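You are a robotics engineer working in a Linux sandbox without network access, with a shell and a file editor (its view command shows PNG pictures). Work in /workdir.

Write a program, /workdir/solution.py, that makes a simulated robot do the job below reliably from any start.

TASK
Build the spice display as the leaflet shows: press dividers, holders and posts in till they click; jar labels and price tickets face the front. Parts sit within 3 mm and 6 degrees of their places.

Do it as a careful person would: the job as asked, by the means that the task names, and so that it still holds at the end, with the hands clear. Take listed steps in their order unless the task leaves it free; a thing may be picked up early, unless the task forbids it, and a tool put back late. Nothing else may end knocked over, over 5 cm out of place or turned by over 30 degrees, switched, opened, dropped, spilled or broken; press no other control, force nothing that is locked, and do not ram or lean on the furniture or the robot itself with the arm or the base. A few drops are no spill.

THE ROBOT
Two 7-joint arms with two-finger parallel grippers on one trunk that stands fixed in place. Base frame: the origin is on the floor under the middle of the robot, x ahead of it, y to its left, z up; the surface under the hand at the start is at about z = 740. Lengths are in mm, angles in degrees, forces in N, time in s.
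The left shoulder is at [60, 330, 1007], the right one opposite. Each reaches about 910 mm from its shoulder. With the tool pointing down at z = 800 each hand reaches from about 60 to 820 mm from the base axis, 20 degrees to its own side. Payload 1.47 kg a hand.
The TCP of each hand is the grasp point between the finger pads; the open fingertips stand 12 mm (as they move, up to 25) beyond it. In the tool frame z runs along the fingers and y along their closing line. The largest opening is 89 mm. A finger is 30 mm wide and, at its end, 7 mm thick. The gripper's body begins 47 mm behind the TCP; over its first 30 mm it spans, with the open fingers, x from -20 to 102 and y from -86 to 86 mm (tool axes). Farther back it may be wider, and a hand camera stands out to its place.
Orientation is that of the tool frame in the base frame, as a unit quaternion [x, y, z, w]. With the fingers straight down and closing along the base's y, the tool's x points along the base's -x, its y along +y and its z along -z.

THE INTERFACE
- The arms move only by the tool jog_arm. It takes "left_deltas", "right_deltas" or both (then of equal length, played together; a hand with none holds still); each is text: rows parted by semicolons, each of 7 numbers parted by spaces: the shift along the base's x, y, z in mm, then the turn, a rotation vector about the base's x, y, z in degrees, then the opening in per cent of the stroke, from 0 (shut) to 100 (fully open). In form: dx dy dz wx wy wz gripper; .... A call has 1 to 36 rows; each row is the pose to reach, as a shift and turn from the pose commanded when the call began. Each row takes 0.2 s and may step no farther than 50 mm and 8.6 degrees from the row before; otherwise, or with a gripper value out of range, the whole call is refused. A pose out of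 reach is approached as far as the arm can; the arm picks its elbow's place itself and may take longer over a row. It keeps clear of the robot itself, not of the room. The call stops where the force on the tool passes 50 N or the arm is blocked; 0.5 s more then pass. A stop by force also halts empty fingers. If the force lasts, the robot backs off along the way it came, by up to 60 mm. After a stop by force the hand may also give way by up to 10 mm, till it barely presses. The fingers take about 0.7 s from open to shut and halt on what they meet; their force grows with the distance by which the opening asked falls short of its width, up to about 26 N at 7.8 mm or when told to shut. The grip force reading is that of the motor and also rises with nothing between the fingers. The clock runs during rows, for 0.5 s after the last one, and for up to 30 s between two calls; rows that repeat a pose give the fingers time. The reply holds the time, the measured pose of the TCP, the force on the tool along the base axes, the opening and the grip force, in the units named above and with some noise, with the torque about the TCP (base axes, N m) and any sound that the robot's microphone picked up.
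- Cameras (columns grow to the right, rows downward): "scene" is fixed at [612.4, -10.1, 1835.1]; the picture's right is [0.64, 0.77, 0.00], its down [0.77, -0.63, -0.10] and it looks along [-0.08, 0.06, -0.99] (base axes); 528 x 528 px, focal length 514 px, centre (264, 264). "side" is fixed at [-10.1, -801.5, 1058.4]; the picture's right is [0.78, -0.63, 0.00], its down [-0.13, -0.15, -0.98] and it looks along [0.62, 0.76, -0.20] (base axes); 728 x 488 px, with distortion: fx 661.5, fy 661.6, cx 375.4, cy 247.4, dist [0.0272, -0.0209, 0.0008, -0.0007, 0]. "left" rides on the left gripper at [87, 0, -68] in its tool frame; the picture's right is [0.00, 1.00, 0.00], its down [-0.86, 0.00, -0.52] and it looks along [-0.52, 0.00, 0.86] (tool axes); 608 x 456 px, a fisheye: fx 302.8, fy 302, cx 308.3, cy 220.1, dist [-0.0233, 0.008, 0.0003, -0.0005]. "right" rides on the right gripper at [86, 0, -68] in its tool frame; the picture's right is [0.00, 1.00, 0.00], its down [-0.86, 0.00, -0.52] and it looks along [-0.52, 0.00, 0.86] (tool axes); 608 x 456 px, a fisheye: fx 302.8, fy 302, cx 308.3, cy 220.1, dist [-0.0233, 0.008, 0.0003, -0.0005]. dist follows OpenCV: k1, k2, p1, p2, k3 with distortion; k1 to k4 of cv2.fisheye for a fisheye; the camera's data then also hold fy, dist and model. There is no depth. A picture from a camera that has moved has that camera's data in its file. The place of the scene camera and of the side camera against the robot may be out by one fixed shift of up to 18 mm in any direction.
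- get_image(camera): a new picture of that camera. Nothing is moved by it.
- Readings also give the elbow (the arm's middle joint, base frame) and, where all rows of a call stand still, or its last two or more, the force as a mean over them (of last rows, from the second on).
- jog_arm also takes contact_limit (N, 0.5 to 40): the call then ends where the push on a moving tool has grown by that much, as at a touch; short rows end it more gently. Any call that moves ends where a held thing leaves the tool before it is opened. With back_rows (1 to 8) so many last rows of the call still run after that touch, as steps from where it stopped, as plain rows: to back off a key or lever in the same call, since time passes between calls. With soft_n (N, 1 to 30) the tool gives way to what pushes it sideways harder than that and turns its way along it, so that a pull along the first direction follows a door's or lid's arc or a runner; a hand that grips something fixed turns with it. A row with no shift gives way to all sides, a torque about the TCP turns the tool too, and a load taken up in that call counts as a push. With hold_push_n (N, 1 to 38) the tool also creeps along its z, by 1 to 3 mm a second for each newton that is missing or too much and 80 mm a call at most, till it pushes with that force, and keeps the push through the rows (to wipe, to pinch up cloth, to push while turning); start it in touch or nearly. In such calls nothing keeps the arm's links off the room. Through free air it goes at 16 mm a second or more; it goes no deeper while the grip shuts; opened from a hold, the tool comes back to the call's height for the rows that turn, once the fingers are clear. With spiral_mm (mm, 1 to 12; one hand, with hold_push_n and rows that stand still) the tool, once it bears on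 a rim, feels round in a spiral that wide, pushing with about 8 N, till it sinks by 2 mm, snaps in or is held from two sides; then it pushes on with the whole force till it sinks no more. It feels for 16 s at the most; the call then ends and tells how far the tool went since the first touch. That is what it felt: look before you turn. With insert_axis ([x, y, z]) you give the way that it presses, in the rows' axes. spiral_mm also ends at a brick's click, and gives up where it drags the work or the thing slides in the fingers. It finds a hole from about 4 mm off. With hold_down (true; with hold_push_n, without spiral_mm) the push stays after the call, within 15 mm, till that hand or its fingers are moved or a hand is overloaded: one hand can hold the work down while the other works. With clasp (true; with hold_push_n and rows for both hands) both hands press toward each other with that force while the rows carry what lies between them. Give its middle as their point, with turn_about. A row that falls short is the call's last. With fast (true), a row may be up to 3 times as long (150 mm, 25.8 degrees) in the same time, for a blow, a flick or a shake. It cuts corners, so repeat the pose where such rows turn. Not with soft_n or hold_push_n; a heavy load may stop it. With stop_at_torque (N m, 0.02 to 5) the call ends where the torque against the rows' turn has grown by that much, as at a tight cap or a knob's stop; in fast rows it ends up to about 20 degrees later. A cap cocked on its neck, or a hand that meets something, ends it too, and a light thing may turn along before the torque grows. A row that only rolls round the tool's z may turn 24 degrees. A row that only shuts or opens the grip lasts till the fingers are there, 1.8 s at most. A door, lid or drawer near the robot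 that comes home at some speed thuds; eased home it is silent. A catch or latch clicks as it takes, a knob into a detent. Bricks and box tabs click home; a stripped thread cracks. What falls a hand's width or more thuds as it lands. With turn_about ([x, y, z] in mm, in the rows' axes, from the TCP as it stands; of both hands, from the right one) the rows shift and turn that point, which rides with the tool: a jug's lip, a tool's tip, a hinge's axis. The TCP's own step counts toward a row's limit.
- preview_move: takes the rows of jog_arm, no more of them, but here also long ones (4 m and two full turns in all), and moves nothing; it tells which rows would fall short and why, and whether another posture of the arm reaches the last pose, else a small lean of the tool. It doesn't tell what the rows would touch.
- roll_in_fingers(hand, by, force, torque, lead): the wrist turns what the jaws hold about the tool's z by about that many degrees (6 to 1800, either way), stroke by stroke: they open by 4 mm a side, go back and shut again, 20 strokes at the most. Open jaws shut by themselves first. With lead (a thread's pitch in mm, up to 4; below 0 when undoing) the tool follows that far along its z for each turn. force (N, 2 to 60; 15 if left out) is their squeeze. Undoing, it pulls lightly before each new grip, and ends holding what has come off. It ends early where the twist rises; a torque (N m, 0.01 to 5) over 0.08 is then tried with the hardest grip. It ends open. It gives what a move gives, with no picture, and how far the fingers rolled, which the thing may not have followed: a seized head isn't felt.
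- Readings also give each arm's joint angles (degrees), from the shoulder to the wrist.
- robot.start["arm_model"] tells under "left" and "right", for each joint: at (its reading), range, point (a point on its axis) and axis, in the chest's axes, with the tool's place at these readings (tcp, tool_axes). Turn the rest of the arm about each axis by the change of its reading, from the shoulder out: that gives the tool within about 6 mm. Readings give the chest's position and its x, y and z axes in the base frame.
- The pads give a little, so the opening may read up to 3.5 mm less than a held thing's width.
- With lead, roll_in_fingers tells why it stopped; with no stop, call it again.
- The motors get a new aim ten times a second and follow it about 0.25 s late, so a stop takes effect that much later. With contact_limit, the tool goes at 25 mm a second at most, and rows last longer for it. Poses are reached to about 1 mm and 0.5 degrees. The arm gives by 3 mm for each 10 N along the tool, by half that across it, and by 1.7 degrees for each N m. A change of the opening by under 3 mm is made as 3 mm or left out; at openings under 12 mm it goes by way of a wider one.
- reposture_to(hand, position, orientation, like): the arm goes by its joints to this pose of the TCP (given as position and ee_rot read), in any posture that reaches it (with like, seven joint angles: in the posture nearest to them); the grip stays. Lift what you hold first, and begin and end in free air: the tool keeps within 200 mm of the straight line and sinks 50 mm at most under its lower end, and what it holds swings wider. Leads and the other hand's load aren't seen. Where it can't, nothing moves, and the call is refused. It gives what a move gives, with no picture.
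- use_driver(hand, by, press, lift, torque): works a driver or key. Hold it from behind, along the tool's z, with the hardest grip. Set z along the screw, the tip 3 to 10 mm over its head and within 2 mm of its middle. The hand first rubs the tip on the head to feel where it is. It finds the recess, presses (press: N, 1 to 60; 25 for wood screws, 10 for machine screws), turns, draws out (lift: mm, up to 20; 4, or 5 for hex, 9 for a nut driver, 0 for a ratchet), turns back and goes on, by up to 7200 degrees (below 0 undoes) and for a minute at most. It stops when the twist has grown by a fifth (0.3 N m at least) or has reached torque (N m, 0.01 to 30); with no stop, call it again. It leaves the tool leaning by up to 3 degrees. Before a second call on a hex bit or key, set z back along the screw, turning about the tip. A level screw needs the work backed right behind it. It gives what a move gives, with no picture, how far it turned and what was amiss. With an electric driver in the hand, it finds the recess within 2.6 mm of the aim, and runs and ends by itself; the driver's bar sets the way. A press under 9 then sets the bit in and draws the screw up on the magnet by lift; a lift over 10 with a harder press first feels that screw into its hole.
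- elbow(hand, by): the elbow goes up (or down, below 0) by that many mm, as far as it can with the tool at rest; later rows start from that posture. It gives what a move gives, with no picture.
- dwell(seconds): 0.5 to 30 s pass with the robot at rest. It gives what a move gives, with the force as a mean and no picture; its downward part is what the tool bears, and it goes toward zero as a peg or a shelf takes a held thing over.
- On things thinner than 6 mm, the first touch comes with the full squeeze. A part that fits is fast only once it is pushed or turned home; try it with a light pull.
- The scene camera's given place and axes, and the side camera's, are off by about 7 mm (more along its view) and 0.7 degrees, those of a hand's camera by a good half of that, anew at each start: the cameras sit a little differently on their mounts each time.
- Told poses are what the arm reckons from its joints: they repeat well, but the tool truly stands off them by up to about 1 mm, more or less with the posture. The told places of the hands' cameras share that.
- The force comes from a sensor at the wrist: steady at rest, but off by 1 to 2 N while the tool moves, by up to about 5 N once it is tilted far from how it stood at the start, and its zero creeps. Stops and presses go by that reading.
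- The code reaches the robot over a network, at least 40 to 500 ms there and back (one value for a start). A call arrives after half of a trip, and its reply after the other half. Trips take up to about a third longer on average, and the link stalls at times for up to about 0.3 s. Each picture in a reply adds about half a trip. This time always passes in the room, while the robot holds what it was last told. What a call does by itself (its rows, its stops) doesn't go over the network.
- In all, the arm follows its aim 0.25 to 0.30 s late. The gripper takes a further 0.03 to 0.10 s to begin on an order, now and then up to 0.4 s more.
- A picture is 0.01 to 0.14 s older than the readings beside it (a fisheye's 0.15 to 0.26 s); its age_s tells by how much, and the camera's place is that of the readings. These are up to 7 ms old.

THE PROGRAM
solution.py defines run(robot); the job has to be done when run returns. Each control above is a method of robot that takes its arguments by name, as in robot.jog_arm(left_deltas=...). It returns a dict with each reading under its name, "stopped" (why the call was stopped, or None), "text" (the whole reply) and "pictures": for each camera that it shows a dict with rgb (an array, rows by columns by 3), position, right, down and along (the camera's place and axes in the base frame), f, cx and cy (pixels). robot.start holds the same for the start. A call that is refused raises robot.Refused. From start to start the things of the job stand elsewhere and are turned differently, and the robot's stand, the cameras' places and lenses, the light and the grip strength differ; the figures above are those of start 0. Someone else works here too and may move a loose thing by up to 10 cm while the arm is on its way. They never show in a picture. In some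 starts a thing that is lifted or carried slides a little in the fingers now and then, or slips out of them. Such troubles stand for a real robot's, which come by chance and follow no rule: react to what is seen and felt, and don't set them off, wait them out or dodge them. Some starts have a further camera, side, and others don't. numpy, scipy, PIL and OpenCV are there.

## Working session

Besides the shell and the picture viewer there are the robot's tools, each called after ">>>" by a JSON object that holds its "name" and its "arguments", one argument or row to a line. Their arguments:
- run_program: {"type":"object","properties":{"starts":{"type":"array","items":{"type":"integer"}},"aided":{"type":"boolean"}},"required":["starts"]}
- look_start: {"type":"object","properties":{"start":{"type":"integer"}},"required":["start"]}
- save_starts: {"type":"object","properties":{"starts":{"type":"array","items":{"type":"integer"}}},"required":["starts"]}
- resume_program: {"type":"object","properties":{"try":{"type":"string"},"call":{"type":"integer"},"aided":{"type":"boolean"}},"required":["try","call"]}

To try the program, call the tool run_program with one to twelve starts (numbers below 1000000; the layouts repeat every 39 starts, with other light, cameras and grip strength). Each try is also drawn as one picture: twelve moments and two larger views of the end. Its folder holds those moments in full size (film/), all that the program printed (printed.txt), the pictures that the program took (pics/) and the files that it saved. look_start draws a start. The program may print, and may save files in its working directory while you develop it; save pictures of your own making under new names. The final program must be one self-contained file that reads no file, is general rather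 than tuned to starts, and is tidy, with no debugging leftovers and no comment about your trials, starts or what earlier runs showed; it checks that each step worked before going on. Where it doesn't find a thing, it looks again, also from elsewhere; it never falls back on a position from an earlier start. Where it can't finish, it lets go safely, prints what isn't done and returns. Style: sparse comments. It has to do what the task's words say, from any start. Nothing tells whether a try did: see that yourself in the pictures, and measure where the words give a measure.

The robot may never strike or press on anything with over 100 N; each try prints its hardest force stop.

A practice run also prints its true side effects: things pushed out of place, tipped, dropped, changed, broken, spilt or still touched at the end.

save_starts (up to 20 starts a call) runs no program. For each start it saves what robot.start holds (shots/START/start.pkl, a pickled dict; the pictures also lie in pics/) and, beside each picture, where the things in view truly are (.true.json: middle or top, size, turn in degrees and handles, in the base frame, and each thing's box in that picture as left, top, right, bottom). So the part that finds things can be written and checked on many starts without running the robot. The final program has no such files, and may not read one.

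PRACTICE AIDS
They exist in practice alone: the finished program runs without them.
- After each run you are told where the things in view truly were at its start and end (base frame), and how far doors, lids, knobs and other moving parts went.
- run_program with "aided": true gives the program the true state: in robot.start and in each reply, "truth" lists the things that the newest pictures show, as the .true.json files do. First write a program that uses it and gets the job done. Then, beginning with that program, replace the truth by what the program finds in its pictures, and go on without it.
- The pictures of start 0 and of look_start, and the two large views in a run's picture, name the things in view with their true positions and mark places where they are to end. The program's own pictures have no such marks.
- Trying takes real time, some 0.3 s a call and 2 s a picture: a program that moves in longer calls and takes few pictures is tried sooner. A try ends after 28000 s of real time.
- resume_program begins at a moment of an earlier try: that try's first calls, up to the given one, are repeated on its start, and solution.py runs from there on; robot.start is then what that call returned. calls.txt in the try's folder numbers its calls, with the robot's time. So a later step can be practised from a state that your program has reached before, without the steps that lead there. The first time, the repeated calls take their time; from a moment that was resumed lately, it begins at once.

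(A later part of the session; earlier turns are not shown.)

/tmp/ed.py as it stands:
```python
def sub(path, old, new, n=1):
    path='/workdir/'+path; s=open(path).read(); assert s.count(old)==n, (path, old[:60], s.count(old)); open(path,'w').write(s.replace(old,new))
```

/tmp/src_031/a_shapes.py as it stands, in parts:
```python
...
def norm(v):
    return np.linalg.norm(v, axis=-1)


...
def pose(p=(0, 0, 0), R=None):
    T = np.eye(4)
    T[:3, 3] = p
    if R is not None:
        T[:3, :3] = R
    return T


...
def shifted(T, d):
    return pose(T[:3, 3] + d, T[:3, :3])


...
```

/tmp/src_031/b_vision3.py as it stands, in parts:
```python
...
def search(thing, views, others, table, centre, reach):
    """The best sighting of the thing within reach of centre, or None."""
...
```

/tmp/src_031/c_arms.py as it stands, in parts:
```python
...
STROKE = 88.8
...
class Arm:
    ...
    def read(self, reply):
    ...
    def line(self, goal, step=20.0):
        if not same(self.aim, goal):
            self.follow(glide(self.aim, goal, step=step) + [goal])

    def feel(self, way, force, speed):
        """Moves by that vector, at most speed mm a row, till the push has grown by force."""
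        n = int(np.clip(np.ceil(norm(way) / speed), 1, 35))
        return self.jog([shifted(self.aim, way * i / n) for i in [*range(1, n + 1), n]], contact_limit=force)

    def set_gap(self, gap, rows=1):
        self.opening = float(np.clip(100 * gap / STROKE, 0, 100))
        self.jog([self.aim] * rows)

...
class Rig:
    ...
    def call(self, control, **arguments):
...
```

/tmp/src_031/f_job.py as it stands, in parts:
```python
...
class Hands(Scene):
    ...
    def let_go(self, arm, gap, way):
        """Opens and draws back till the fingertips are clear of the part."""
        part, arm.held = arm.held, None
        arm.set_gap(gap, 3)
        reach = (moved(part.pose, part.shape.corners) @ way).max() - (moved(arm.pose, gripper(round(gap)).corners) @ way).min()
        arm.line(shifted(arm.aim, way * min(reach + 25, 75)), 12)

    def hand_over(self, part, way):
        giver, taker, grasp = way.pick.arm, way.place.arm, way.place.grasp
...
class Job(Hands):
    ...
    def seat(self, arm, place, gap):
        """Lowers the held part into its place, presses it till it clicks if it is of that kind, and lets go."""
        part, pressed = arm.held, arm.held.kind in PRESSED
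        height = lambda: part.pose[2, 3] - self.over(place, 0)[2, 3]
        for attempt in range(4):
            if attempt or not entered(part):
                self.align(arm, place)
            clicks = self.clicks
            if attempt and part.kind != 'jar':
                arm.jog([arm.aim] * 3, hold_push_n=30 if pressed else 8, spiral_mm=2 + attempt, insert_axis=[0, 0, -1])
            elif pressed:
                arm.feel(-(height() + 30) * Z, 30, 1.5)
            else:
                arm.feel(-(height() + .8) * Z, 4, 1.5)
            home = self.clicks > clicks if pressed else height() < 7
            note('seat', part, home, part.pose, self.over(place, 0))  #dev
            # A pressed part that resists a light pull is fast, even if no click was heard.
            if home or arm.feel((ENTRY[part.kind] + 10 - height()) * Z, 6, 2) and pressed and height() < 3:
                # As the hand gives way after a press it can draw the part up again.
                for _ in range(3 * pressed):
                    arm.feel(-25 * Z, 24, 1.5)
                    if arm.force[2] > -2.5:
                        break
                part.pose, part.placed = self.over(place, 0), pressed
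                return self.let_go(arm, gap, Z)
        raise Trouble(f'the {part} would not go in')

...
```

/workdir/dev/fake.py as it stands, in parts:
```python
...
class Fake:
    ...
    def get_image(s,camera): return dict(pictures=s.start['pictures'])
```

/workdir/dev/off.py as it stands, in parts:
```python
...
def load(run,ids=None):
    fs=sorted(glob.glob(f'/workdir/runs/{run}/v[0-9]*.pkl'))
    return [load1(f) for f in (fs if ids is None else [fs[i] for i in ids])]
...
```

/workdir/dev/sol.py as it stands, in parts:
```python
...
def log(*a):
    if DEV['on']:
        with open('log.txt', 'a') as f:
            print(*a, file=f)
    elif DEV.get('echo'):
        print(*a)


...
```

View /workdir/runs/031_start108/film.png

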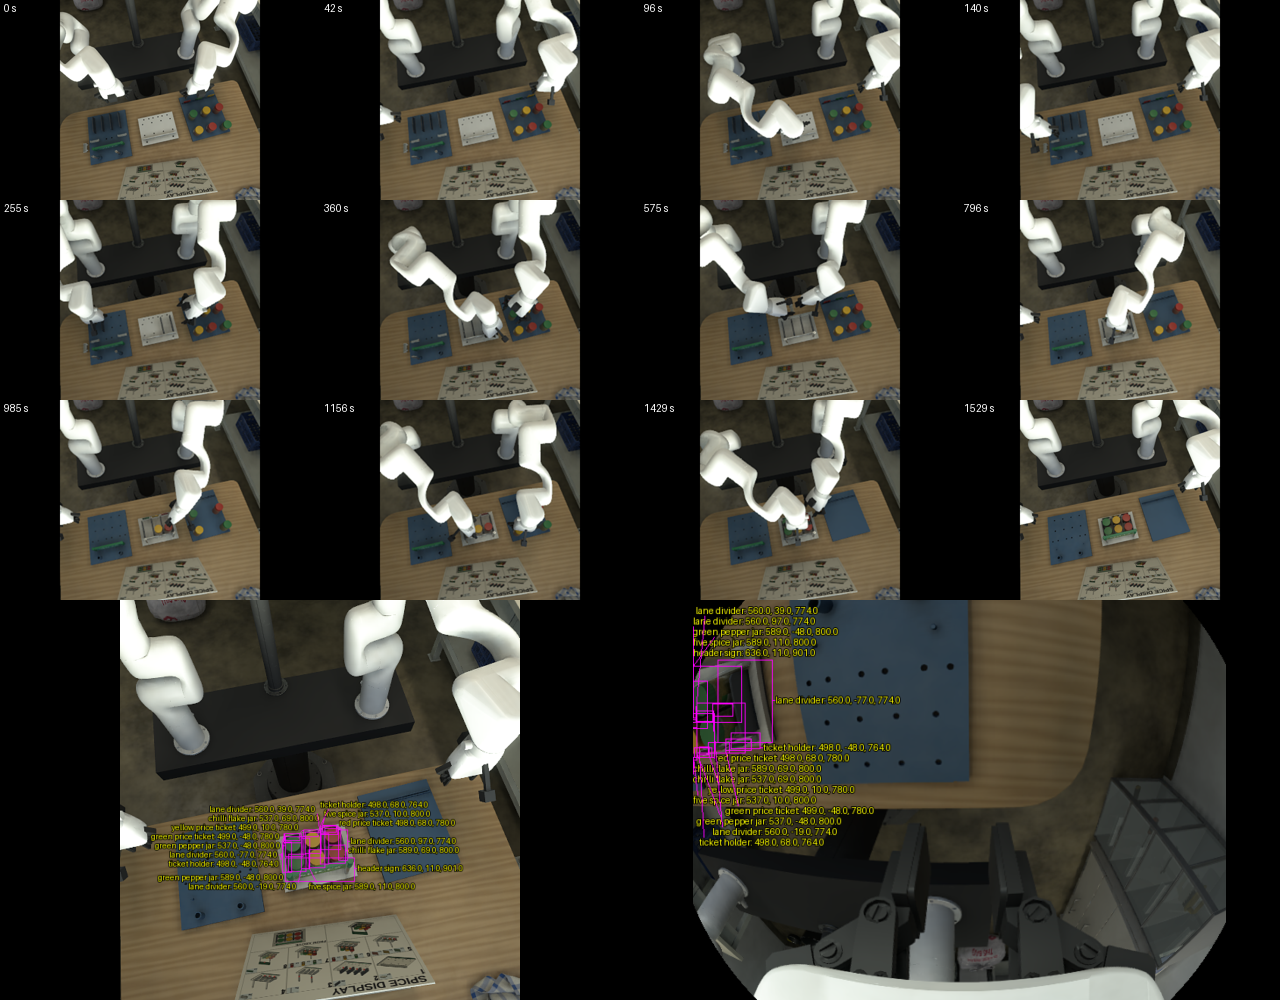

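```bash
cd /workdir/dev; python3 res.py 031 2>&1 | cut -c1-240 | head -70; cat ev.sh
```

```text
031_start84 END 1401.1 541 210.13 2444.43
    | [divider 3] TROUBLE the divider slipped out of the fingers | [holder 3] aside holder  | [holder 3] TROUBLE the holder slipped out of the fingers | [red ticket] TROUBLE the red ticket slipped out of the fingers | [back yellow jar] TROU
031_start105 END 1261.0 469 162.2 2178.39
    | [holder 1] miss | [holder 2] miss | [holder 3] miss | [front yellow jar] unseen
031_start107 END 1266.1 448 147.07 2142.15
    | [yellow ticket] miss | [front yellow jar] unseen
031_start108 END 1528.4 597 215.77 2719.65
    | [holder 1] miss | [holder 3] miss | [back yellow jar] TROUBLE the yellow jar is off its place | [back red jar] TROUBLE the red jar is off its place x2 | [back green jar] TROUBLE the green jar is off its place | [front yellow jar] TROU
031_start110 END 1293.1 463 165.9 2216.64
    | [red ticket] TROUBLE the red ticket slipped out of the fingers | [sign] miss
031_start111 END 1277.8 473 157.97 2186.7
    | [holder 1] miss | [holder 2] miss
031_start112 END 1145.2 455 155.9 2152.54
    | [divider 2] TROUBLE the divider slipped out of the fingers | [holder 1] miss | [holder 2] miss
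031_start113 END 1169.2 459 148.43 2099.91
    | [divider 4] miss | [holder 1] miss | [holder 2] miss | [holder 3] miss | [sign] aside sign 
031_start114 END 1225.0 474 167.59 2352.77
    | [holder 1] miss | [holder 3] aside sign  | [holder 3] miss
031_start116 END 1274.7 442 138.72 2235.83
    | [holder 1] miss | [holder 3] miss | [yellow ticket] miss
#!/bin/bash
# ev.sh NNN: events of steps with drops
for d in ../runs/$1_*; do echo "== $(basename $d)"; awk '/^STEP/{if(show)printf "%s\n",buf; buf=$0; sub(/ [0-9.]+ [0-9]+ [0-9.]+ [0-9.]+$/,"",buf); buf="["substr(buf,6)"]"; show=0; next}
/^DROP/{show=1; buf=buf" DROP"$(NF-6)"/"$(NF-5)$(NF-4)" "$(NF-3)" "$(NF-2)")"} /^found/{buf=buf" found"$(NF-5)" "$(NF-4)" "$(NF-3)" "$(NF-1)$NF}
/^TROUBLE/{show=1; x=$0; sub(/TROUBLE (the |there is )?/,"",x); if(x!~/slipped/||buf!~/DROP[^;]*$/)buf=buf" !"substr(x,1,46); buf=buf";"} /^SKIP/{buf=buf" SKIP"} /^(aside|drag)/{buf=buf" "$1} /^plan/{if(show)buf=buf" P"} /^seat/{buf=buf (($0~/True/)?" OK":" miss")} END{if(show)print buf}' $d/log.txt; done
```

```bash
cd /workdir/dev; python3 res.py 031 2>&1 | grep -A1 -E "start(84|108)" | fold -w 220; grep -E "^(STEP|inspect|TROUBLE|seat|align|label|checked|audit)" ../runs/031_start108/log.txt | awk '/STEP back yellow/{s=1} s' | cut -c1-200
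```

```text
031_start84 END 1401.1 541 210.13 2444.43
    | [divider 3] TROUBLE the divider slipped out of the fingers | [holder 3] aside holder  | [holder 3] TROUBLE the holder slipped out of the fingers | [red ticket] TROUBLE the red ticket slipped out of the fingers | [b
ack yellow jar] TROUBLE the yellow jar slipped out of the fingers
--
031_start108 END 1528.4 597 215.77 2719.65
    | [holder 1] miss | [holder 3] miss | [back yellow jar] TROUBLE the yellow jar is off its place | [back red jar] TROUBLE the red jar is off its place x2 | [back green jar] TROUBLE the green jar is off its place | [fr
ont yellow jar] TROUBLE the yellow jar is off its place | [front red jar] TROUBLE the red jar is off its place
STEP back yellow jar 765.6 299 112.53 1503.66
label -0.17 6.82
align 0 (588.2 10.7 808.7 y0.2 t0.3) 0.84 0.37 True [73, 74]
seat yellow jar True (589.8 10.4 757.8 y0.2 t0.3) (589.0 10.6 757.7 y0.0 t0.0)
inspect yellow jar (591.7 12.0 757.6 y0.9 t0.1) 3.19 0.88 1.03 [75, 76]
TROUBLE the yellow jar is off its place
label -0.11 6.9
align 0 (587.9 11.1 808.5 y-0.4 t0.4) 1.03 0.59 True [78, 79]
seat yellow jar True (589.2 11.0 757.5 y-0.4 t0.3) (588.8 10.5 757.7 y0.1 t0.0)
inspect yellow jar (589.3 11.2 757.6 y0.1 t0.2) 0.9 0.17 1.03 [80, 81]
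STEP back red jar 860.7 339 123.15 1681.19
label -0.69 5.76
align 0 (589.2 69.1 808.9 y-0.6 t0.1) 0.72 0.54 True [83, 84]
seat red jar True (589.4 68.7 758.0 y-0.0 t0.2) (588.8 68.4 757.7 y-0.1 t0.0)
inspect red jar (591.3 67.7 757.7 y-0.1 t0.3) 2.54 0.27 0.99 [85, 86]
TROUBLE the red jar is off its place
label -0.32 5.8
align 0 (589.2 69.3 808.9 y-0.2 t0.5) 0.94 0.47 True [90, 91]
seat red jar True (589.3 68.1 758.0 y-0.2 t0.1) (588.9 68.5 757.7 y-0.1 t0.0)
inspect red jar (591.0 69.1 757.7 y-0.1 t0.1) 2.1 0.06 1.05 [92, 93]
TROUBLE the red jar is off its place
label -5.42 10.15
align 0 (588.5 69.1 808.5 y-5.5 t0.3) 0.24 5.46 True [99, 100]
label -0.76 10.04
align 1 (588.2 69.0 804.0 y-0.8 t0.2) 0.37 0.84 True [101, 102]
seat red jar True (588.6 69.4 758.0 y-0.0 t0.1) (588.5 68.9 757.7 y0.0 t0.0)
inspect red jar (588.0 69.0 757.9 y-0.0 t0.4) 0.6 0.37 1.02 [103, 104]
STEP back green jar 1032.7 410 145.57 1950.61
label 1.77 5.62
align 0 (588.5 -46.9 808.3 y1.5 t0.2) 0.91 1.58 True [108, 109]
seat green jar True (589.1 -47.8 758.0 y-0.2 t0.1) (588.8 -47.6 757.7 y-0.0 t0.0)
inspect green jar (591.2 -46.9 757.7 y-0.4 t0.1) 2.48 0.34 1.01 [110, 111]
TROUBLE the green jar is off its place
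label 0.7 6.0
align 0 (589.8 -47.5 808.0 y0.5 t0.2) 1.39 0.58 True [113, 114]
seat green jar True (589.1 -47.9 757.7 y0.0 t0.2) (588.6 -47.8 757.7 y0.0 t0.0)
inspect green jar (588.9 -47.9 757.7 y-0.0 t0.1) 0.44 0.1 1.11 [115, 116]
STEP front yellow jar 1145.5 453 157.1 2124.15
label 0.02 4.37
align 0 (536.5 10.2 809.0 y0.2 t0.2) 0.42 0.22 True [118, 119]
seat yellow jar True (536.9 10.1 757.8 y0.2 t0.1) (536.8 10.1 757.7 y0.1 t0.0)
inspect yellow jar (540.4 9.4 757.7 y-1.8 t0.1) 3.47 1.87 0.97 [120, 121]
TROUBLE the yellow jar is off its place
label 1.55 5.53
align 0 (537.1 9.8 808.9 y1.3 t0.1) 0.57 1.31 True [123, 124]
seat yellow jar True (537.9 10.3 757.8 y0.1 t0.2) (537.1 10.3 757.7 y0.0 t0.0)
inspect yellow jar (537.6 10.3 757.7 y-1.4 t0.2) 0.63 1.39 0.96 [125, 126]
STEP front red jar 1235.7 491 167.17 2272.02
label -1.58 5.79
align 0 (536.4 69.3 808.6 y-1.8 t0.3) 0.8 1.74 True [128, 129]
seat red jar True (536.2 68.5 757.5 y-0.1 t0.4) (536.6 68.5 757.7 y-0.0 t0.0)
inspect red jar (541.9 68.3 757.6 y-0.1 t0.3) 5.25 0.27 1.0 [130, 131]
TROUBLE the red jar is off its place
label -1.01 4.37
align 0 (535.8 68.6 808.7 y-1.3 t0.3) 0.86 1.31 True [135, 136]
seat red jar True (536.5 68.4 757.7 y0.2 t0.1) (536.2 67.8 757.7 y-0.0 t0.0)
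inspect red jar (536.2 68.8 757.7 y-0.1 t0.1) 1.04 0.12 1.11 [137, 138]
STEP front green jar 1346.4 532 191.38 2448.38
label -2.31 5.03
align 0 (536.0 -48.8 808.6 y-2.6 t0.4) 1.76 2.72 True [140, 141]
label 0.11 5.19
align 1 (538.1 -48.3 803.6 y-0.0 t0.2) 0.53 0.17 True [142, 143]
seat green jar True (538.2 -48.2 757.2 y-0.0 t0.2) (537.7 -47.9 757.7 y-0.0 t0.0)
inspect green jar (538.0 -48.3 757.8 y-0.4 t0.1) 0.66 0.37 1.03 [144, 145]
checked red ticket 0.84 489.62 0.66 0.07 [146, 147, 148, 149]
checked yellow ticket 0.68 458.0 1.21 0.43 [146, 147, 148, 149]
checked green ticket 0.74 497.67 0.94 0.19 [146, 147, 148, 149]
checked yellow jar 1.04 1303.64 0.56 0.17 [146, 147, 148, 149]
checked red jar 1.08 1276.48 0.31 1.97 [146, 147, 148, 149]
checked green jar 1.14 1277.02 0.2 0.11 [146, 147, 148, 149]
checked yellow jar 1.11 1254.86 0.64 1.12 [146, 147, 148, 149]
checked red jar 0.97 1363.95 1.12 0.44 [146, 147, 148, 149]
checked green jar 0.98 1340.79 0.49 0.35 [146, 147, 148, 149]
STEP sign 1423.2 563 203.25 2575.31
align 0 (635.7 10.8 902.4 y0.1 t0.2) 1.24 0.25 True [151, 152]
seat sign True (635.4 10.5 873.2 y0.2 t0.0) (635.6 10.2 872.7 y0.1 t0.0)
inspect sign (635.4 10.8 872.8 y0.1 t0.1) 0.43 0.11 1.12 [153, 154]
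checked red ticket 0.78 491.56 0.61 0.06 [155, 156, 157, 158]
checked yellow ticket 0.72 473.48 1.45 0.42 [155, 156, 157, 158]
checked green ticket 0.75 496.63 1.07 0.31 [155, 156, 157, 158]
checked yellow jar 1.09 795.36 0.3 0.35 [155, 156, 157, 158]
checked red jar 1.1 732.35 0.6 2.0 [155, 156, 157, 158]
checked green jar 1.11 702.04 0.27 0.27 [155, 156, 157, 158]
checked yellow jar 1.06 1333.6 0.15 0.92 [155, 156, 157, 158]
checked red jar 1.04 1372.87 0.84 1.72 [155, 156, 157, 158]
checked green jar 1.04 1307.44 0.15 3.66 [155, 156, 157, 158]
checked sign 1.16 1885.26 0.89 0.25 [155, 156, 157, 158]
```

```bash
cd /workdir/dev; awk '/STEP front red/{s=1} /STEP front green/{s=0} s' ../runs/031_start108/log.txt | cut -c1-230 | head -70
```

```text
STEP front red jar 1235.7 491 167.17 2272.02
print red jar (537.3 391.0 751.6 y-18.6 t0.1) 5.2 [6, 7, 8, 9]
plan red jar (537.3 391.0 751.6 y-18.6 t0.1) 0.83 left (533.9 398.2 840.9 y116 t0) 72 left (531.4 74.2 847.1 y135 t0) 62
  #492 t1239 jog l (536.6 10.7 885.8 y179 t0) F[ 0.1 -0.3  0.1] g72.4 q[29, 24, 6, 99, -3, 57, 34]   
  #493 t1244 jog l (533.4 398.0 883.0 y116 t0) F[ 0.2 -0.2  0.3] g72.4 q[-4, 7, -5, 123, 1, 50, -72]   
  #494 view 127 left eye [569. 324. 946.]
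fit red jar (537.3 391.0 751.6 y-18.6 t0.1) (537.5 390.5 751.6 y-18.6 t0.1) 0.81 606.18 [127]
sight red jar (537.5 390.5 751.6 y-18.6 t0.1) 0.81 606.18 0.82 0.0 1.2
fit red jar (537.5 390.5 751.6 y-18.6 t0.1) (537.4 390.7 751.5 y-18.6 t0.1) 0.82 1840.95 [7, 8, 9, 127]
sight red jar (537.4 390.7 751.5 y-18.6 t0.1) 0.82 1840.95 0.82 0.0 1.23
  #495 t1247 jog l (533.8 398.2 840.8 y116 t0) F[ 0.1 -0.2  0. ] g72.4 q[-4, 12, -4, 125, 1, 44, -72] 7  
  #496 t1249 jog l (533.8 398.2 841.0 y116 t0) F[ 0.3 -0.3  0.4] g45.2 q[-4, 12, -4, 125, 1, 44, -72]   
  #497 t1251 jog l (534.1 397.8 855.2 y116 t0) F[ 0.1 -0.3 -1.3] g45.2 q[-4, 10, -4, 124, 1, 46, -72] 25  
  #498 t1257 jog l (530.9 74.4 898.1 y135 t0) F[ 0.  -0.2 -0.8] g45.2 q[18, 17, 12, 107, -4, 57, -14]   
  #499 t1259 jog r (499.6 -33.2 935.6 y70 t27) F[-1.   0.1  0.8] g62.4 q[0, 2, 30, 128, 30, 33, 117]   
  #500 view 128 right eye [ 461. -130.  957.]
  #501 view 129 left eye [588.  15. 961.]
fit base (568.1 10.6 757.7 y-0.0 t0.0) (567.6 10.5 757.7 y-0.0 t0.0) 0.74 4206.56 [128, 129]
base (567.6 10.5 757.7 y-0.0 t0.0) 0.74 4206.56
fit base (567.6 10.5 757.7 y-0.0 t0.0) (567.6 10.6 757.7 y-0.0 t0.0) 0.78 2575.49 [128]
fit base (567.6 10.5 757.7 y-0.0 t0.0) (567.3 10.0 758.4 y-0.0 t0.0) 0.79 1672.89 [129]
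fit red jar (536.7 69.5 808.1 y-0.2 t0.2) (536.4 69.3 808.6 y-0.2 t0.3) 0.73 951.53 [128, 129]
fit red jar (536.7 69.5 808.1 y-0.2 t0.2) (536.5 69.3 808.6 y-0.2 t0.2) 0.72 951.89 [128, 129]
fit red jar (535.5 70.7 805.6 y-0.2 t0.2) (536.5 69.3 808.5 y-0.2 t0.2) 0.72 943.72 [128, 129]
fit red jar (537.8 68.3 810.6 y-0.2 t0.2) (536.5 69.2 808.7 y-0.2 t0.3) 0.73 936.12 [128, 129]
fit red jar (536.7 69.5 803.1 y-0.2 t0.2) (536.5 69.3 808.6 y-0.2 t0.2) 0.73 943.75 [128, 129]
fit red jar (536.7 69.5 798.1 y-0.2 t0.2) (535.5 70.9 797.4 y-0.2 t1.7) 0.61 958.27 [128, 129]
label -1.58 5.79
align 0 (536.4 69.3 808.6 y-1.8 t0.3) 0.8 1.74 True [128, 129]
  #502 t1262 jog l (530.8 73.3 889.7 y136 t1) F[ 0.1 -0.2 -1.1] g45.2 q[18, 18, 12, 108, -4, 56, -12]   
  #503 t1269 jog l (530.8 73.6 847.2 y136 t1) F[ 0.  -0.1 -0.7] g45.2 q[18, 21, 11, 110, -5, 50, -11] 4  
seat red jar True (536.2 68.5 757.5 y-0.1 t0.4) (536.6 68.5 757.7 y-0.0 t0.0)
  #504 t1270 jog l (530.7 73.6 847.1 y136 t1) F[ 0.  -0.3  0.3] g62.0 q[18, 21, 11, 110, -5, 50, -11]   
  #505 t1272 jog l (531.0 73.6 886.5 y136 t1) F[ 0.  -0.3  0. ] g62.0 q[18, 18, 12, 108, -4, 55, -12]   
  #506 t1274 jog r (448.7 -55.8 969.6 y55 t27) F[-1.4  0.5  0.8] g62.4 q[-3, -16, 34, 139, 36, 34, 131]   
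  #507 view 130 right eye [ 386. -139.  990.]
  #508 view 131 left eye [590.  16. 949.]
fit base (567.6 10.5 757.7 y-0.0 t0.0) (567.5 10.4 757.7 y-0.1 t0.0) 0.66 3684.7 [130, 131]
base (567.5 10.4 757.7 y-0.1 t0.0) 0.66 3684.7
fit base (567.5 10.4 757.7 y-0.1 t0.0) (567.3 10.6 757.7 y-0.1 t0.0) 0.73 2001.34 [130]
fit base (567.5 10.4 757.7 y-0.1 t0.0) (567.2 9.6 758.4 y-0.1 t0.0) 0.75 1708.58 [131]
fit red jar (536.6 68.5 757.7 y-0.1 t0.0) (541.9 68.3 757.6 y-0.1 t0.3) 0.71 670.11 [130, 131]
sight red jar (541.9 68.3 757.6 y-0.1 t0.3) 0.71 670.11 0.61 1.5982721e-05 1.0
inspect red jar (541.9 68.3 757.6 y-0.1 t0.3) 5.25 0.27 1.0 [130, 131]
TROUBLE the red jar is off its place
  #509 t1279 jog l (499.4 399.9 1017.5 y-180 t0) F[ 0.1 -0.3  0.1] g62.0 q[-2, -7, -6, 116, -1, 70, -8]   
  #510 t1284 jog r (500.0 -400.5 1016.7 y180 t0) F[-1.   0.   1.1] g62.4 q[-8, -6, -1, 116, 0, 70, -9]   
print red jar (541.9 68.3 757.6 y-0.1 t0.3) 0.0 [130, 131]
  #511 t1288 jog l (545.3 73.4 912.6 y60 t2) F[ 0.3 -0.1  0. ] g62.0 q[16, 18, 13, 103, -3, 59, -90]   
  #512 view 132 left eye [505.   5. 979.]
fit red jar (541.9 68.3 757.6 y-0.1 t0.3) (541.2 68.0 757.7 y-0.1 t0.4) 0.76 526.23 [132]
sight red jar (541.2 68.0 757.7 y-0.1 t0.4) 0.76 526.23 0.65 7.939591e-06 1.06
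fit red jar (541.2 68.0 757.7 y-0.1 t0.4) (541.6 68.0 757.5 y-0.1 t0.5) 0.72 1196.64 [130, 131, 132]
sight red jar (541.6 68.0 757.5 y-0.1 t0.5) 0.72 1196.64 0.62 1.453039e-05 1.02
print red jar (541.6 68.0 757.5 y-2.1 t0.5) 0.44 [130, 131, 132]
  #513 t1295 jog l (535.0 101.4 906.6 y-130 t18) F[ 0.5 -0.5  0.5] g62.0 q[22, 8, 0, 122, 21, 40, 56]   
  #514 t1297 jog l (532.6 109.9 904.7 y-77 t23) F[ 0.3 -0.5  0.9] g62.0 q[22, 7, -3, 124, 31, 41, 99]   
  #515 view 133 left eye [512. 208. 931.]
fit red jar (541.6 68.0 757.5 y-2.1 t0.5) (542.5 67.6 757.6 y-2.1 t0.5) 0.83 491.35 [133]
sight red jar (542.5 67.6 757.6 y-2.1 t0.5) 0.83 491.35 0.1 0.0 0.85
fit red jar (542.5 67.6 757.6 y-2.1 t0.5) (542.2 68.0 757.7 y-2.1 t0.5) 0.73 1676.74 [130, 131, 132, 133]
sight red jar (542.2 68.0 757.7 y-2.1 t0.5) 0.73 1676.74 0.57 1.2752669e-05 1.0
print red jar (542.2 68.0 757.7 y-1.0 t0.5) 6.38 [130, 131, 132, 133]
plan red jar (542.2 68.0 757.7 y-1.0 t0.5) 10.13 right (531.1 75.1 849.2 y149 t45) 51 right (525.7 74.8 849.3 y150 t45) 57
  #516 t1312 jog r (500.3 -400.4 1016.6 y180 t0) F[-1.2  0.1  0.8] g51.6 q[-8, -6, -1, 116, 0, 70, -9]   
  #517 t1316 jog l (499.7 399.9 1017.5 y180 t0) F[ 0.4 -0.2  0.2] g62.0 q[6, -6, -14, 115, -2, 71, -8]   
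  #518 t1320 jog r (531.2 75.4 898.5 y149 t45) F[-0.4  0.1  0.8] g51.6 q[34, 35, 28, 92, -66, 73, 119]   
  #519 view 134 right eye [ 540.   67. 1004.]
fit red jar (542.2 68.0 757.7 y-1.0 t0.5) (542.0 67.5 757.5 y-1.0 t0.5) 0.94 256.0 [134]
sight red jar (542.0 67.5 757.5 y-1.0 t0.5) 0.94 256.0 0.72 6.313821e-06 1.25
```

```bash
cd /workdir/dev; cat > jr.py <<'E'
import re, sys, glob, numpy as np
rows=[]
for run in sys.argv[1:]:
  for d in sorted(glob.glob(f'../runs/{run}_*')):
    try: L=open(d+'/log.txt').read().split('\n')
    except: continue
    for i,l in enumerate(L):
        m=re.match(r'seat (\w+) jar True \(([-\d.]+) ([-\d.]+) ([-\d.]+) y([-\d.]+) t([-\d.]+)\) \(([-\d.]+) ([-\d.]+) ([-\d.]+)',l)
        if not m: continue
        P=np.array([float(m[k]) for k in (2,3,4)]); G=np.array([float(m[k]) for k in (7,8,9)])
        jog=lambda s: re.search(r'jog (\w) \(([-\d.]+) ([-\d.]+) ([-\d.]+) y([-\d.]+) t([-\d.]+)\) F\[([^\]]*)\] g([\d.]+).*\] ?(.*)',s)
        a,b,c=jog(L[i-1]),jog(L[i+1]),jog(L[i-2])
        if not(a and b and c): continue
        ins=next((x for x in L[i:i+60] if x.startswith('inspect')),None)
        if not ins: continue
        n=re.match(r'inspect \w+ jar \(([-\d.]+) ([-\d.]+) ([-\d.]+)',ins)
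        if not n: continue
        Q=np.array([float(n[k]) for k in (1,2,3)])
        F=np.array(a[7].split(),float); F0=np.array(c[7].split(),float); F1=np.array(b[7].split(),float)
        T=np.array([float(a[k]) for k in (2,3,4)])
        rows.append((d[8:],a[1],Q-P,P[2]-G[2],F[2]-F0[2],F1[2]-F[2],float(a[5]),float(a[6]),(T-P),float(m[6]),float(a[8]),a[9],P[0]-G[0]))
rows.sort(key=lambda r:-np.hypot(*r[2][:2]))
for r in rows[:28]+rows[len(rows)//2:len(rows)//2+12]:
    print(f'{r[0]:14s} {r[1]} d=({r[2][0]:5.1f},{r[2][1]:5.1f}) h={r[3]:5.1f} dF={r[4]:5.1f} rel={r[5]:5.1f} yaw={r[6]:5.0f} tilt={r[7]:3.0f} tcp=({r[8][0]:4.0f},{r[8][1]:4.0f},{r[8][2]:4.0f}) jt={r[9]} g={r[10]} {r[11][:20]}')
D=np.array([np.hypot(*r[2][:2]) for r in rows]); dF=np.array([r[4] for r in rows])
print(len(rows), np.percentile(D,[50,75,90,95,99]))
for lo,hi in ((-9,.3),(.3,.7),(.7,1.5),(1.5,3),(3,30)):
    s=(dF>=lo)&(dF<hi); print(lo,hi,s.sum(), (D[s]>1.6).sum(), D[s].mean().round(2) if s.any() else '')
E
python3 jr.py 019 024 028 031
```

```text
019_start40    l d=( -5.9,  0.7) h=  0.1 dF=  2.5 rel= -0.9 yaw=  150 tilt=  0 tcp=(  -0,   0,  90) jt=0.1 g=45.2 4  
031_start108   l d=(  5.7, -0.2) h= -0.2 dF=  0.4 rel=  1.0 yaw=  136 tilt=  1 tcp=(  -5,   5,  90) jt=0.4 g=45.2 4  
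028_start106   l d=( -5.4,  0.2) h= -0.4 dF=  1.6 rel= -0.3 yaw=  151 tilt=  0 tcp=(   0,  -0,  90) jt=0.1 g=45.2 4  
031_start108   l d=(  3.5, -0.7) h=  0.1 dF=  1.2 rel=  0.2 yaw=  150 tilt=  0 tcp=(  -0,   0,  89) jt=0.1 g=45.2 4  
028_start106   l d=(  2.0,  1.8) h= -0.3 dF=  1.0 rel=  0.3 yaw=  149 tilt=  0 tcp=(   0,  -0,  90) jt=0.2 g=45.2 4  
031_start108   l d=(  1.9,  1.6) h=  0.1 dF=  1.4 rel=  0.2 yaw=  150 tilt=  1 tcp=(   0,   0,  90) jt=0.3 g=45.2 4  
031_start108   l d=(  2.1,  0.9) h=  0.3 dF=  1.7 rel= -0.3 yaw=  118 tilt=  0 tcp=(  -0,   0,  90) jt=0.1 g=45.2 4  
028_start92    l d=(  0.2,  2.2) h=  0.0 dF=  1.2 rel=  0.4 yaw=  120 tilt=  0 tcp=(  -0,   2,  90) jt=0.1 g=45.2 4  
031_start108   l d=(  1.9, -1.0) h=  0.3 dF=  1.8 rel= -0.6 yaw= -119 tilt=  0 tcp=(  -1,  -0,  89) jt=0.2 g=45.2 4  
028_start101   l d=(  1.1, -1.8) h=  0.1 dF=  1.9 rel= -0.9 yaw= -137 tilt=  0 tcp=(  -6,  -6,  90) jt=0.1 g=44.9 4  
031_start108   l d=(  1.7,  1.0) h=  0.3 dF=  1.3 rel= -0.2 yaw= -120 tilt=  0 tcp=(  -0,   0,  89) jt=0.1 g=45.2 4  
028_start101   l d=(  1.9,  0.5) h=  0.1 dF=  1.7 rel= -0.4 yaw=  136 tilt=  0 tcp=(  -6,   6,  89) jt=0.1 g=45.2 4  
028_start80    l d=(  0.1, -1.6) h= -0.6 dF=  1.1 rel=  0.2 yaw= -150 tilt= 45 tcp=( -12,  -8,  92) jt=0.1 g=44.7 4  
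031_start113   l d=(  1.0, -1.1) h=  0.2 dF=  1.9 rel= -0.9 yaw= -120 tilt=  0 tcp=(  -0,  -0,  89) jt=0.1 g=45.4 4  
024_start84    l d=( -0.9, -1.1) h=  0.2 dF=  1.8 rel= -0.5 yaw=  135 tilt=  0 tcp=(  -6,   5,  90) jt=0.3 g=44.8 4  
028_start97    l d=( -1.2,  0.7) h=  0.2 dF=  2.3 rel= -1.3 yaw= -134 tilt=  0 tcp=(  -6,  -6,  89) jt=0.3 g=44.6 4  
031_start105   l d=(  0.7,  1.0) h=  0.3 dF=  3.6 rel= -2.2 yaw=  120 tilt=  0 tcp=(   0,   0,  89) jt=0.3 g=45.2 4  
019_start40    l d=(  0.1, -1.2) h=  0.1 dF=  2.6 rel= -1.6 yaw=  166 tilt=  0 tcp=(  -0,  -0,  89) jt=0.1 g=45.2 4  
031_start110   l d=(  0.9, -0.5) h= -0.1 dF=  1.5 rel=  0.4 yaw= -134 tilt=  0 tcp=(  -6,  -6,  90) jt=0.3 g=45.1 4  
019_start76    l d=( -0.2, -1.0) h=  0.2 dF=  2.2 rel= -1.0 yaw= -121 tilt=  0 tcp=(  -1,  -1,  89) jt=0.2 g=45.1 4  
028_start80    l d=( -1.0, -0.1) h=  0.6 dF=  1.8 rel= -0.6 yaw=  106 tilt= 30 tcp=(  -2,   6,  87) jt=0.1 g=45.1 4  
024_start93    l d=(  0.0, -1.0) h= -0.3 dF=  0.5 rel=  0.6 yaw=  150 tilt=  0 tcp=(   0,  -1,  90) jt=0.1 g=45.2 4  
031_start105   l d=( -0.7, -0.7) h=  0.3 dF=  2.1 rel= -0.7 yaw=  165 tilt=  0 tcp=(  -1,  -0,  89) jt=0.4 g=45.5 4  
019_start57    l d=(  0.4, -0.9) h= -0.1 dF=  0.2 rel=  1.2 yaw=  147 tilt=  0 tcp=(  -0,  -0,  90) jt=0.4 g=45.2 4  
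028_start103   l d=(  0.6,  0.7) h=  0.0 dF=  1.2 rel= -0.2 yaw=  120 tilt= 15 tcp=(  -2,   3,  88) jt=0.2 g=45.2 4  
024_start93    l d=(  0.9,  0.1) h= -0.6 dF= -0.4 rel=  1.2 yaw=  134 tilt=  0 tcp=(  -6,   5,  90) jt=0.2 g=45.2 4  
028_start102   l d=(  0.7,  0.5) h=  0.1 dF=  2.5 rel= -1.3 yaw=  121 tilt=  0 tcp=(   1,  -1,  90) jt=0.0 g=45.1 4  
028_start101   l d=( -0.3, -0.8) h=  0.2 dF=  1.6 rel= -0.2 yaw=  151 tilt=  0 tcp=(  -0,  -0,  89) jt=0.2 g=45.2 4  
028_start106   l d=(  0.3, -0.3) h=  0.3 dF=  1.3 rel=  0.0 yaw=  179 tilt=  0 tcp=(   0,  -0,  89) jt=0.1 g=45.6 4  
028_start78    l d=(  0.3,  0.3) h=  0.2 dF=  1.0 rel= -0.1 yaw=  119 tilt=  0 tcp=(   0,   1,  90) jt=0.2 g=45.1 4  
031_start111   l d=( -0.4, -0.1) h= -0.2 dF=  1.8 rel= -0.3 yaw=  151 tilt=  0 tcp=(  -0,   0,  90) jt=0.2 g=45.2 4  
028_start106   l d=(  0.4, -0.1) h=  0.0 dF=  1.1 rel=  0.1 yaw=  136 tilt=  0 tcp=(  -6,   5,  92) jt=0.2 g=44.8 4  
019_start70    l d=( -0.1,  0.4) h= -0.2 dF=  0.9 rel=  0.3 yaw= -165 tilt=  0 tcp=(  -0,   0,  90) jt=0.1 g=45.6 4  
024_start95    l d=(  0.1, -0.4) h= -0.2 dF=  0.6 rel=  0.8 yaw=  152 tilt=  0 tcp=(   0,  -1,  90) jt=0.2 g=45.2 4  
024_start94    l d=(  0.1, -0.4) h= -0.4 dF=  0.7 rel=  0.4 yaw=  117 tilt=  0 tcp=(   0,  -1,  95) jt=0.2 g=44.8 4  
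028_start101   l d=(  0.1,  0.4) h=  0.1 dF=  3.0 rel= -1.6 yaw=  119 tilt=  0 tcp=(  -0,   0,  90) jt=0.1 g=45.2 4  
031_start116   l d=(  0.4, -0.1) h= -0.4 dF=  1.1 rel=  0.0 yaw= -135 tilt=  0 tcp=(  -6,  -6,  90) jt=0.1 g=44.8 4  
019_start40    l d=(  0.4,  0.1) h= -0.4 dF=  0.6 rel=  0.4 yaw=  135 tilt=  0 tcp=(  -6,   6,  96) jt=0.1 g=44.4 4  
019_start65    l d=(  0.4, -0.1) h=  0.0 dF=  1.4 rel=  0.2 yaw=  149 tilt=  0 tcp=(   0,  -0,  90) jt=0.1 g=45.2 4  
028_start97    l d=(  0.4,  0.1) h=  0.0 dF=  2.3 rel= -1.0 yaw=  134 tilt=  0 tcp=(  -6,   6,  90) jt=0.1 g=44.6 4  
214 [0.43573883 0.64031242 0.99698485 1.96735528 5.16523189]
-9 0.3 10 0 0.5
0.3 0.7 21 1 0.7
0.7 1.5 89 6 0.56
1.5 3 80 6 0.69
3 30 14 0 0.47
```

```bash
cd /workdir/dev; cat x_t3.py | head -50; cat build.py; awk '/STEP back yellow/{s=1} /STEP back red/{s=0} s' ../runs/031_start108/log.txt | grep -E "^  #|^seat|^plan" | cut -c1-150 | head -20; sed -n 305,316p ../runs/031_start108/calls.txt | cut -c1-200; python3 -c "
import json;d=json.load(open('../shots/0/pics/000_scene.true.json'));print(d[:2] if isinstance(d,list) else {k:(v[:2] if isinstance(v,list) else v) for k,v in d.items()})"
```

```text
def run(robot):
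    job = Job(robot); arm = job.arms[0]; arm.opening = 28.
    try:
        arm.line(shifted(arm.aim, 40 * Y))
    except Trouble as t: print('T', t)
    arm.park(); print(pt(arm.pose)); print(open('log.txt').read()[-1500:])
# usage: build.py [final] [extra module]   -> /workdir/solution.py (dev build keeps '#dev' lines and appends dev/hooks.py)
import sys, glob, re
final = 'final' in sys.argv
text = ''.join(open(f).read() for f in sorted(glob.glob('/workdir/src/*.py')))
if final:
    text = ''.join(l for l in text.splitlines(True) if '#dev' not in l)
    assert 'note(' not in text
else:
    text += open('/workdir/dev/hooks.py').read()
    open('/workdir/dev/sol.py', 'w').write(text)
    for f in sys.argv[1:]: text += '\n' + open(f).read()
compile(text, 'solution.py', 'exec')
open('/workdir/solution.py', 'w').write(text)
print(len(text.splitlines()), 'lines')
  #300 t772 jog l (560.4 273.7 898.7 y118 t23) F[-0.5  0.1 -1. ] g17.9 q[-15, 26, 35, 98, -30, 80, -32]   
  #301 view 71 left eye [607. 185. 925.]
plan yellow jar (540.8 311.3 751.7 y27.9 t0.0) 0.01 left (540.9 311.2 841.0 y178 t0) 72 left (588.8 10.3 847.1 y150 t0) 62
  #302 t775 jog l (560.4 273.5 898.6 y118 t23) F[-0.5 -0.2 -1. ] g72.0 q[-15, 26, 35, 98, -30, 81, -32]   
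  #303 t778 jog l (540.9 311.7 882.3 y178 t0) F[ 0.2 -0.3  0. ] g72.0 q[-28, 9, 31, 122, -6, 50, 5]   
  #304 view 72 left eye [623. 307. 946.]
  #305 t780 jog l (541.0 311.5 882.4 y178 t0) F[ 0.  -0.3 -0.2] g72.0 q[-28, 9, 31, 122, -6, 50, 5]   
  #306 t782 jog l (541.6 310.4 840.8 y178 t0) F[-0.1 -0.1 -0.1] g72.0 q[-26, 14, 30, 124, -10, 44, 7] 7  
  #307 t784 jog l (541.3 310.8 841.3 y178 t0) F[-0.2 -0.1 -0.2] g45.2 q[-26, 14, 30, 124, -10, 44, 7]   
  #308 t785 jog l (541.2 310.8 855.0 y178 t0) F[-0.2 -0.2 -1.7] g45.2 q[-27, 12, 30, 123, -9, 46, 6] 25  
  #309 t790 jog r (500.2 -400.3 1017.3 y180 t0) F[-1.   0.   1.1] g68.4 q[-3, -6, -6, 115, -1, 71, -8]   
  #310 t796 jog l (588.7 10.2 898.1 y150 t0) F[-0.1 -0.4 -1.3] g45.2 q[4, 38, 37, 83, -24, 67, 15]   
  #311 t802 jog r (535.1 -65.6 893.1 y55 t37) F[-1.3  0.1  1.1] g68.4 q[12, 7, 17, 132, 62, 15, 97]   
  #312 view 73 right eye [ 472. -151.  896.]
  #313 view 74 left eye [659. -31. 962.]
  #314 t804 jog l (589.1 10.5 890.3 y150 t1) F[-0.1 -0.2 -1.7] g45.2 q[2, 38, 39, 85, -25, 66, 16]   
  #315 t811 jog l (589.8 10.8 847.4 y150 t1) F[ 0.  -0.1 -0.3] g45.2 q[3, 41, 37, 87, -27, 60, 17] 4  
seat yellow jar True (589.8 10.4 757.8 y0.2 t0.3) (589.0 10.6 757.7 y0.0 t0.0)
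  #316 t813 jog l (589.8 10.8 847.5 y150 t1) F[-0.2 -0.2 -0.1] g62.4 q[3, 41, 37, 87, -27, 60, 17]   
  #317 t815 jog l (589.5 10.6 885.5 y150 t1) F[ 0.1 -0.3 -0.2] g62.4 q[3, 38, 38, 85, -25, 65, 16]   
305 779.5 s jog_arm
306 782.1 s jog_arm
307 783.8 s jog_arm
308 785.3 s jog_arm
309 789.9 s jog_arm
310 796.2 s jog_arm
311 801.6 s jog_arm
312 801.7 s get_image
313 801.9 s get_image
314 804.5 s jog_arm
315 811.4 s jog_arm
316 813.2 s jog_arm
{'time_s': 0.0, 'things': [{'name': 'header sign', 'centre': [614.0, -290.0, 779.0], 'size': [178.0, 18.0, 55.0], 'yaw': -90.0, 'tilt': 0, 'foot_top_z': [752.0, 807.0], 'box': [115, 388, 192, 456]}, {'name': 'red price ticket', 'centre': [448.0, 230.0, 770.0], 'size': [44.0, 2.0, 36.0], 'yaw': -90.0, 'tilt': 0, 'foot_top_z': [752.0, 788.0], 'box': [290, 187, 307, 204]}]}
```

```bash
cd /workdir/dev; cat > x_rel.py <<'E'


def run(robot):
    job = Job(robot); arm = job.arms[0]; arm.opening = 0.
    seat = arm.pose.copy()
    def where():
        truth = robot.get_image(camera='left')['truth']
        things = truth['things'] if isinstance(truth, dict) else truth
        jars = [t for t in things if 'jar' in t['name']]
        t = min(jars, key=lambda t: norm(np.array(t['centre'][:2]) - seat[:2, 3]))
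        return np.array(t['centre'], float), t['tilt']
    def staged(gaps):
        rows = ';'.join(f'0 0 0 0 0 0 {100 * g / STROKE:.2f}' for g in gaps)
        job.call('jog_arm', left_deltas=rows)
        arm.opening = 100 * gaps[-1] / STROKE
    out = {}
    for i in range(36):
        m = 'ABC'[i % 3]
        a, _ = where()
        F = arm.force.copy()
        staged({'A': [62] * 3, 'B': [40, 43, 46, 49, 53, 62, 62], 'C': [49, 49, 49, 62, 62]}[m])
        arm.line(shifted(arm.aim, 38 * Z), 12)
        b, tilt = where()
        out.setdefault(m, []).append(tuple((b - a)[:2].astype(int)))
        print(i, m, a, b - a, tilt, F, flush=True)
        goal = pose(np.r_[b[:2], seat[2, 3]], seat[:3, :3])
        arm.line(shifted(goal, 38 * Z)); arm.line(goal, 10)
        arm.set_gap(0, 3)
        arm.line(shifted(arm.aim, 12 * Z)); arm.line(shifted(seat, 10 * Z))
        arm.feel(-10.6 * Z, 4, 1.5)
    print({k: [tuple(map(int, d)) for d in v] for k, v in out.items()})
E
cd ..; python3 dev/build.py dev/x_rel.py
```

```text
2434 lines
```

>>> {"name": "resume_program", "arguments": {
  "try": "031_start108",
  "call": 315,
  "aided": true
}}

```text
start 108: the program ran to its end; ended at 1319 s after 360 calls; force stops 0; side effects: spice yellow is still touched; picture: runs/032_start108/film.png
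truly, at the start (base frame, mm): header sign middle [614.0, -290.0, 779.0], turned -90.0 degrees; red price ticket middle [445.0, 227.0, 770.0], turned -88.0 degrees; chilli flake jar middle [641.0, 315.0, 794.0], turned -74.0 degrees; chilli flake jar middle [538.0, 391.0, 794.0], turned -110.0 degrees; yellow price ticket middle [438.0, 387.0, 770.0], turned -88.0 degrees; five spice jar middle [645.0, 235.0, 794.0], turned -80.0 degrees; five spice jar middle [541.0, 311.0, 794.0], turned -63.0 degrees; green price ticket middle [441.0, 307.0, 770.0], turned -88.0 degrees; green pepper jar middle [649.0, 402.0, 794.0], turned 173.0 degrees; green pepper jar middle [545.0, 231.0, 794.0], turned -105.0 degrees; lane divider middle [468.0, -212.0, 768.0], turned -90.0 degrees; lane divider middle [468.0, -264.0, 768.0], turned -90.0 degrees; lane divider middle [468.0, -316.0, 768.0], turned -90.0 degrees; lane divider middle [468.0, -368.0, 768.0], turned -90.0 degrees; ticket holder middle [563.0, -208.0, 758.0], turned -90.0 degrees; ticket holder middle [588.0, -434.0, 746.0], turned -3.0 degrees
truly, at the end (base frame, mm): header sign middle [614.0, -290.0, 779.0], turned -90.0 degrees; red price ticket middle [498.0, 68.0, 780.0], turned -90.0 degrees; chilli flake jar middle [641.0, 315.0, 794.0], turned -74.0 degrees; chilli flake jar middle [538.0, 391.0, 794.0], turned -110.0 degrees; yellow price ticket middle [499.0, 10.0, 780.0], turned -90.0 degrees; five spice jar middle [645.0, 235.0, 794.0], turned -80.0 degrees; five spice jar middle [590.0, 10.0, 800.0], turned -90.0 degrees; green price ticket middle [499.0, -48.0, 780.0], turned -90.0 degrees; green pepper jar middle [649.0, 402.0, 794.0], turned 173.0 degrees; green pepper jar middle [545.0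, 231.0, 794.0], turned -105.0 degrees; lane divider middle [560.0, 97.0, 774.0], turned -90.0 degrees; lane divider middle [560.0, 39.0, 774.0], turned -90.0 degrees; lane divider middle [560.0, -19.0, 774.0], turned -90.0 degrees; lane divider middle [560.0, -77.0, 774.0], turned -90.0 degrees; ticket holder middle [498.0, 68.0, 764.0], turned -90.0 degrees; ticket holder middle [498.0, -48.0, 764.0], turned 90.0 degrees
0 A [590.  11. 800.] [2. 0. 0.] 0 [ 0.  -0.1 -0.3]
1 B [589.  11. 800.] [1. 1. 0.] 0 [-0.2 -0.1 -0.4]
2 C [589.  11. 800.] [0. 0. 0.] 0 [0.1 0.3 0.8]
3 A [590.  10. 800.] [0. 0. 0.] 0 [ 0.3 -0.6  0.7]
4 B [589.  11. 800.] [0. 0. 0.] 0 [ 0.3 -0.1  0.4]
5 C [590.  11. 800.] [1. 1. 0.] 0 [ 0.  -0.2 -0.4]
6 A [590.  11. 800.] [2. 0. 0.] 0 [ 0.2 -0.1 -0.2]
7 B [590.  11. 800.] [0. 0. 0.] 0 [ 0.2 -0.5  1.2]
8 C [589.  10. 800.] [-2.  0.  0.] 0 [ 0.   0.  -0.2]
9 A [590.  11. 800.] [ 2. -2.  0.] 0 [ 0.1 -0.2 -1. ]
10 B [590.  10. 800.] [0. 0. 0.] 0 [ 0.  -0.3  0.6]
11 C [590.  10. 800.] [0. 1. 0.] 0 [ 0.  -0.1  1.9]
12 A [589.  11. 800.] [-1. -2.  0.] 0 [ 0.1 -0.2 -1.4]
13 B [590.  11. 800.] [0. 0. 0.] 0 [ 0.  -0.1  1.7]
14 C [590.  11. 800.] [0. 0. 0.] 0 [-0.1  0.2  1.8]
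15 A [590.  11. 800.] [0. 0. 0.] 0 [ 0.3 -0.1  0. ]
16 B [590.  11. 800.] [1. 0. 0.] 0 [ 0.2 -0.4  0.1]
17 C [590.  11. 800.] [ 2. -1.  0.] 0 [ 0.2 -0.3 -0.4]
18 A [589.  10. 800.] [1. 0. 0.] 0 [ 0.  -0.3  1. ]
19 B [589.  11. 800.] [0. 0. 0.] 0 [ 0.2 -0.1  0.3]
20 C [590.  10. 800.] [0. 0. 0.] 0 [ 0.3 -0.5  1.3]
21 A [589.  11. 800.] [1. 0. 0.] 0 [-0.2 -0.3  0.3]
22 B [589.  11. 800.] [1. 0. 0.] 0 [ 0.  -0.1  1. ]
23 C [590.  11. 800.] [2. 0. 0.] 0 [ 0.4 -0.2 -0.2]
24 A [590.  11. 800.] [0. 0. 0.] 0 [ 0.5 -0.1  0.6]
25 B [590.  10. 800.] [0. 0. 0.] 0 [0.1 0.1 0.2]
26 C [590.  11. 800.] [0. 0. 0.] 0 [0.2 0.1 0.9]
27 A [589.  10. 800.] [0. 0. 0.] 0 [ 0.8 -0.2  1. ]
28 B [589.  11. 800.] [1. 0. 0.] 0 [ 0.2 -0.2 -0.5]
29 C [590.  10. 800.] [0. 0. 0.] 0 [ 0.4 -0.4  0.5]
30 A [589.  11. 800.] [0. 1. 0.] 0 [-0.2 -0.2  1.3]
31 B [589.  11. 800.] [0. 0. 0.] 0 [ 0.  -0.2  0. ]
32 C [590.  10. 800.] [0. 0. 0.] 0 [ 0.1 -0.4  0.1]
33 A [589.  12. 800.] [ 3. -2.  0.] 0 [ 0.3 -0.2  0.2]
34 B [589.  11. 800.] [0. 0. 0.] 0 [-0.2 -0.3  2.2]
35 C [590.  11. 800.] [-4.  0.  0.] 0 [ 0.3 -0.2  0. ]
{'A': [(2, 0), (0, 0), (2, 0), (2, -2), (-1, -2), (0, 0), (1, 0), (1, 0), (0, 0), (0, 0), (0, 1), (3, -2)], 'B': [(1, 1), (0, 0), (0, 0), (0, 0), (0, 0), (1, 0), (0, 0), (1, 0), (0, 0), (1, 0), (0, 0), (0, 0)], 'C': [(0, 0), (1, 1), (-2, 0), (0, 1), (0, 0), (2, -1), (0, 0), (2, 0), (0, 0), (0, 0), (0, 0), (-4, 0)]}
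```

```bash
cd /workdir; cat /tmp/ed.py; python3 - <<'E'
import sys; sys.path.insert(0,'/tmp')
from ed import sub
sub('src/f_job.py', """        part, arm.held = arm.held, None
        arm.set_gap(gap, 3)
""", """        part, arm.held = arm.held, None
        # A jar that is let go at once rocks and wanders.
        for between in (40, 43, 46, 49) * (part.kind == 'jar'):
            arm.set_gap(between)
        arm.set_gap(gap, 3)
""")
sub('src/f_job.py', "arm.feel(-(height() + .8) * Z, 4, 1.5)", "arm.feel(-(height() + (1.2 if part.kind == 'jar' else .8)) * Z, 4, 1.5)")
s=open('dev/x_rel.py').read()
s=s.replace("for i in range(36):","for i in range(20):").replace("m = 'ABC'[i % 3]","m = 'DE'[i % 2]")
s=s.replace("        staged({'A': [62] * 3, 'B': [40, 43, 46, 49, 53, 62, 62], 'C': [49, 49, 49, 62, 62]}[m])\n","        for g in (40, 43, 46, 49): arm.set_gap(g)\n        arm.set_gap(62, 3)\n")
s=s.replace("arm.feel(-10.6 * Z, 4, 1.5)","arm.feel((-11.4 if i % 2 else -10.2) * Z, 4, 1.5)")
open('dev/x_rel.py','w').write(s)
E
python3 dev/build.py dev/x_rel.py
```

```text
def sub(path, old, new, n=1):
    path='/workdir/'+path; s=open(path).read(); assert s.count(old)==n, (path, old[:60], s.count(old)); open(path,'w').write(s.replace(old,new))
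2438 lines
```

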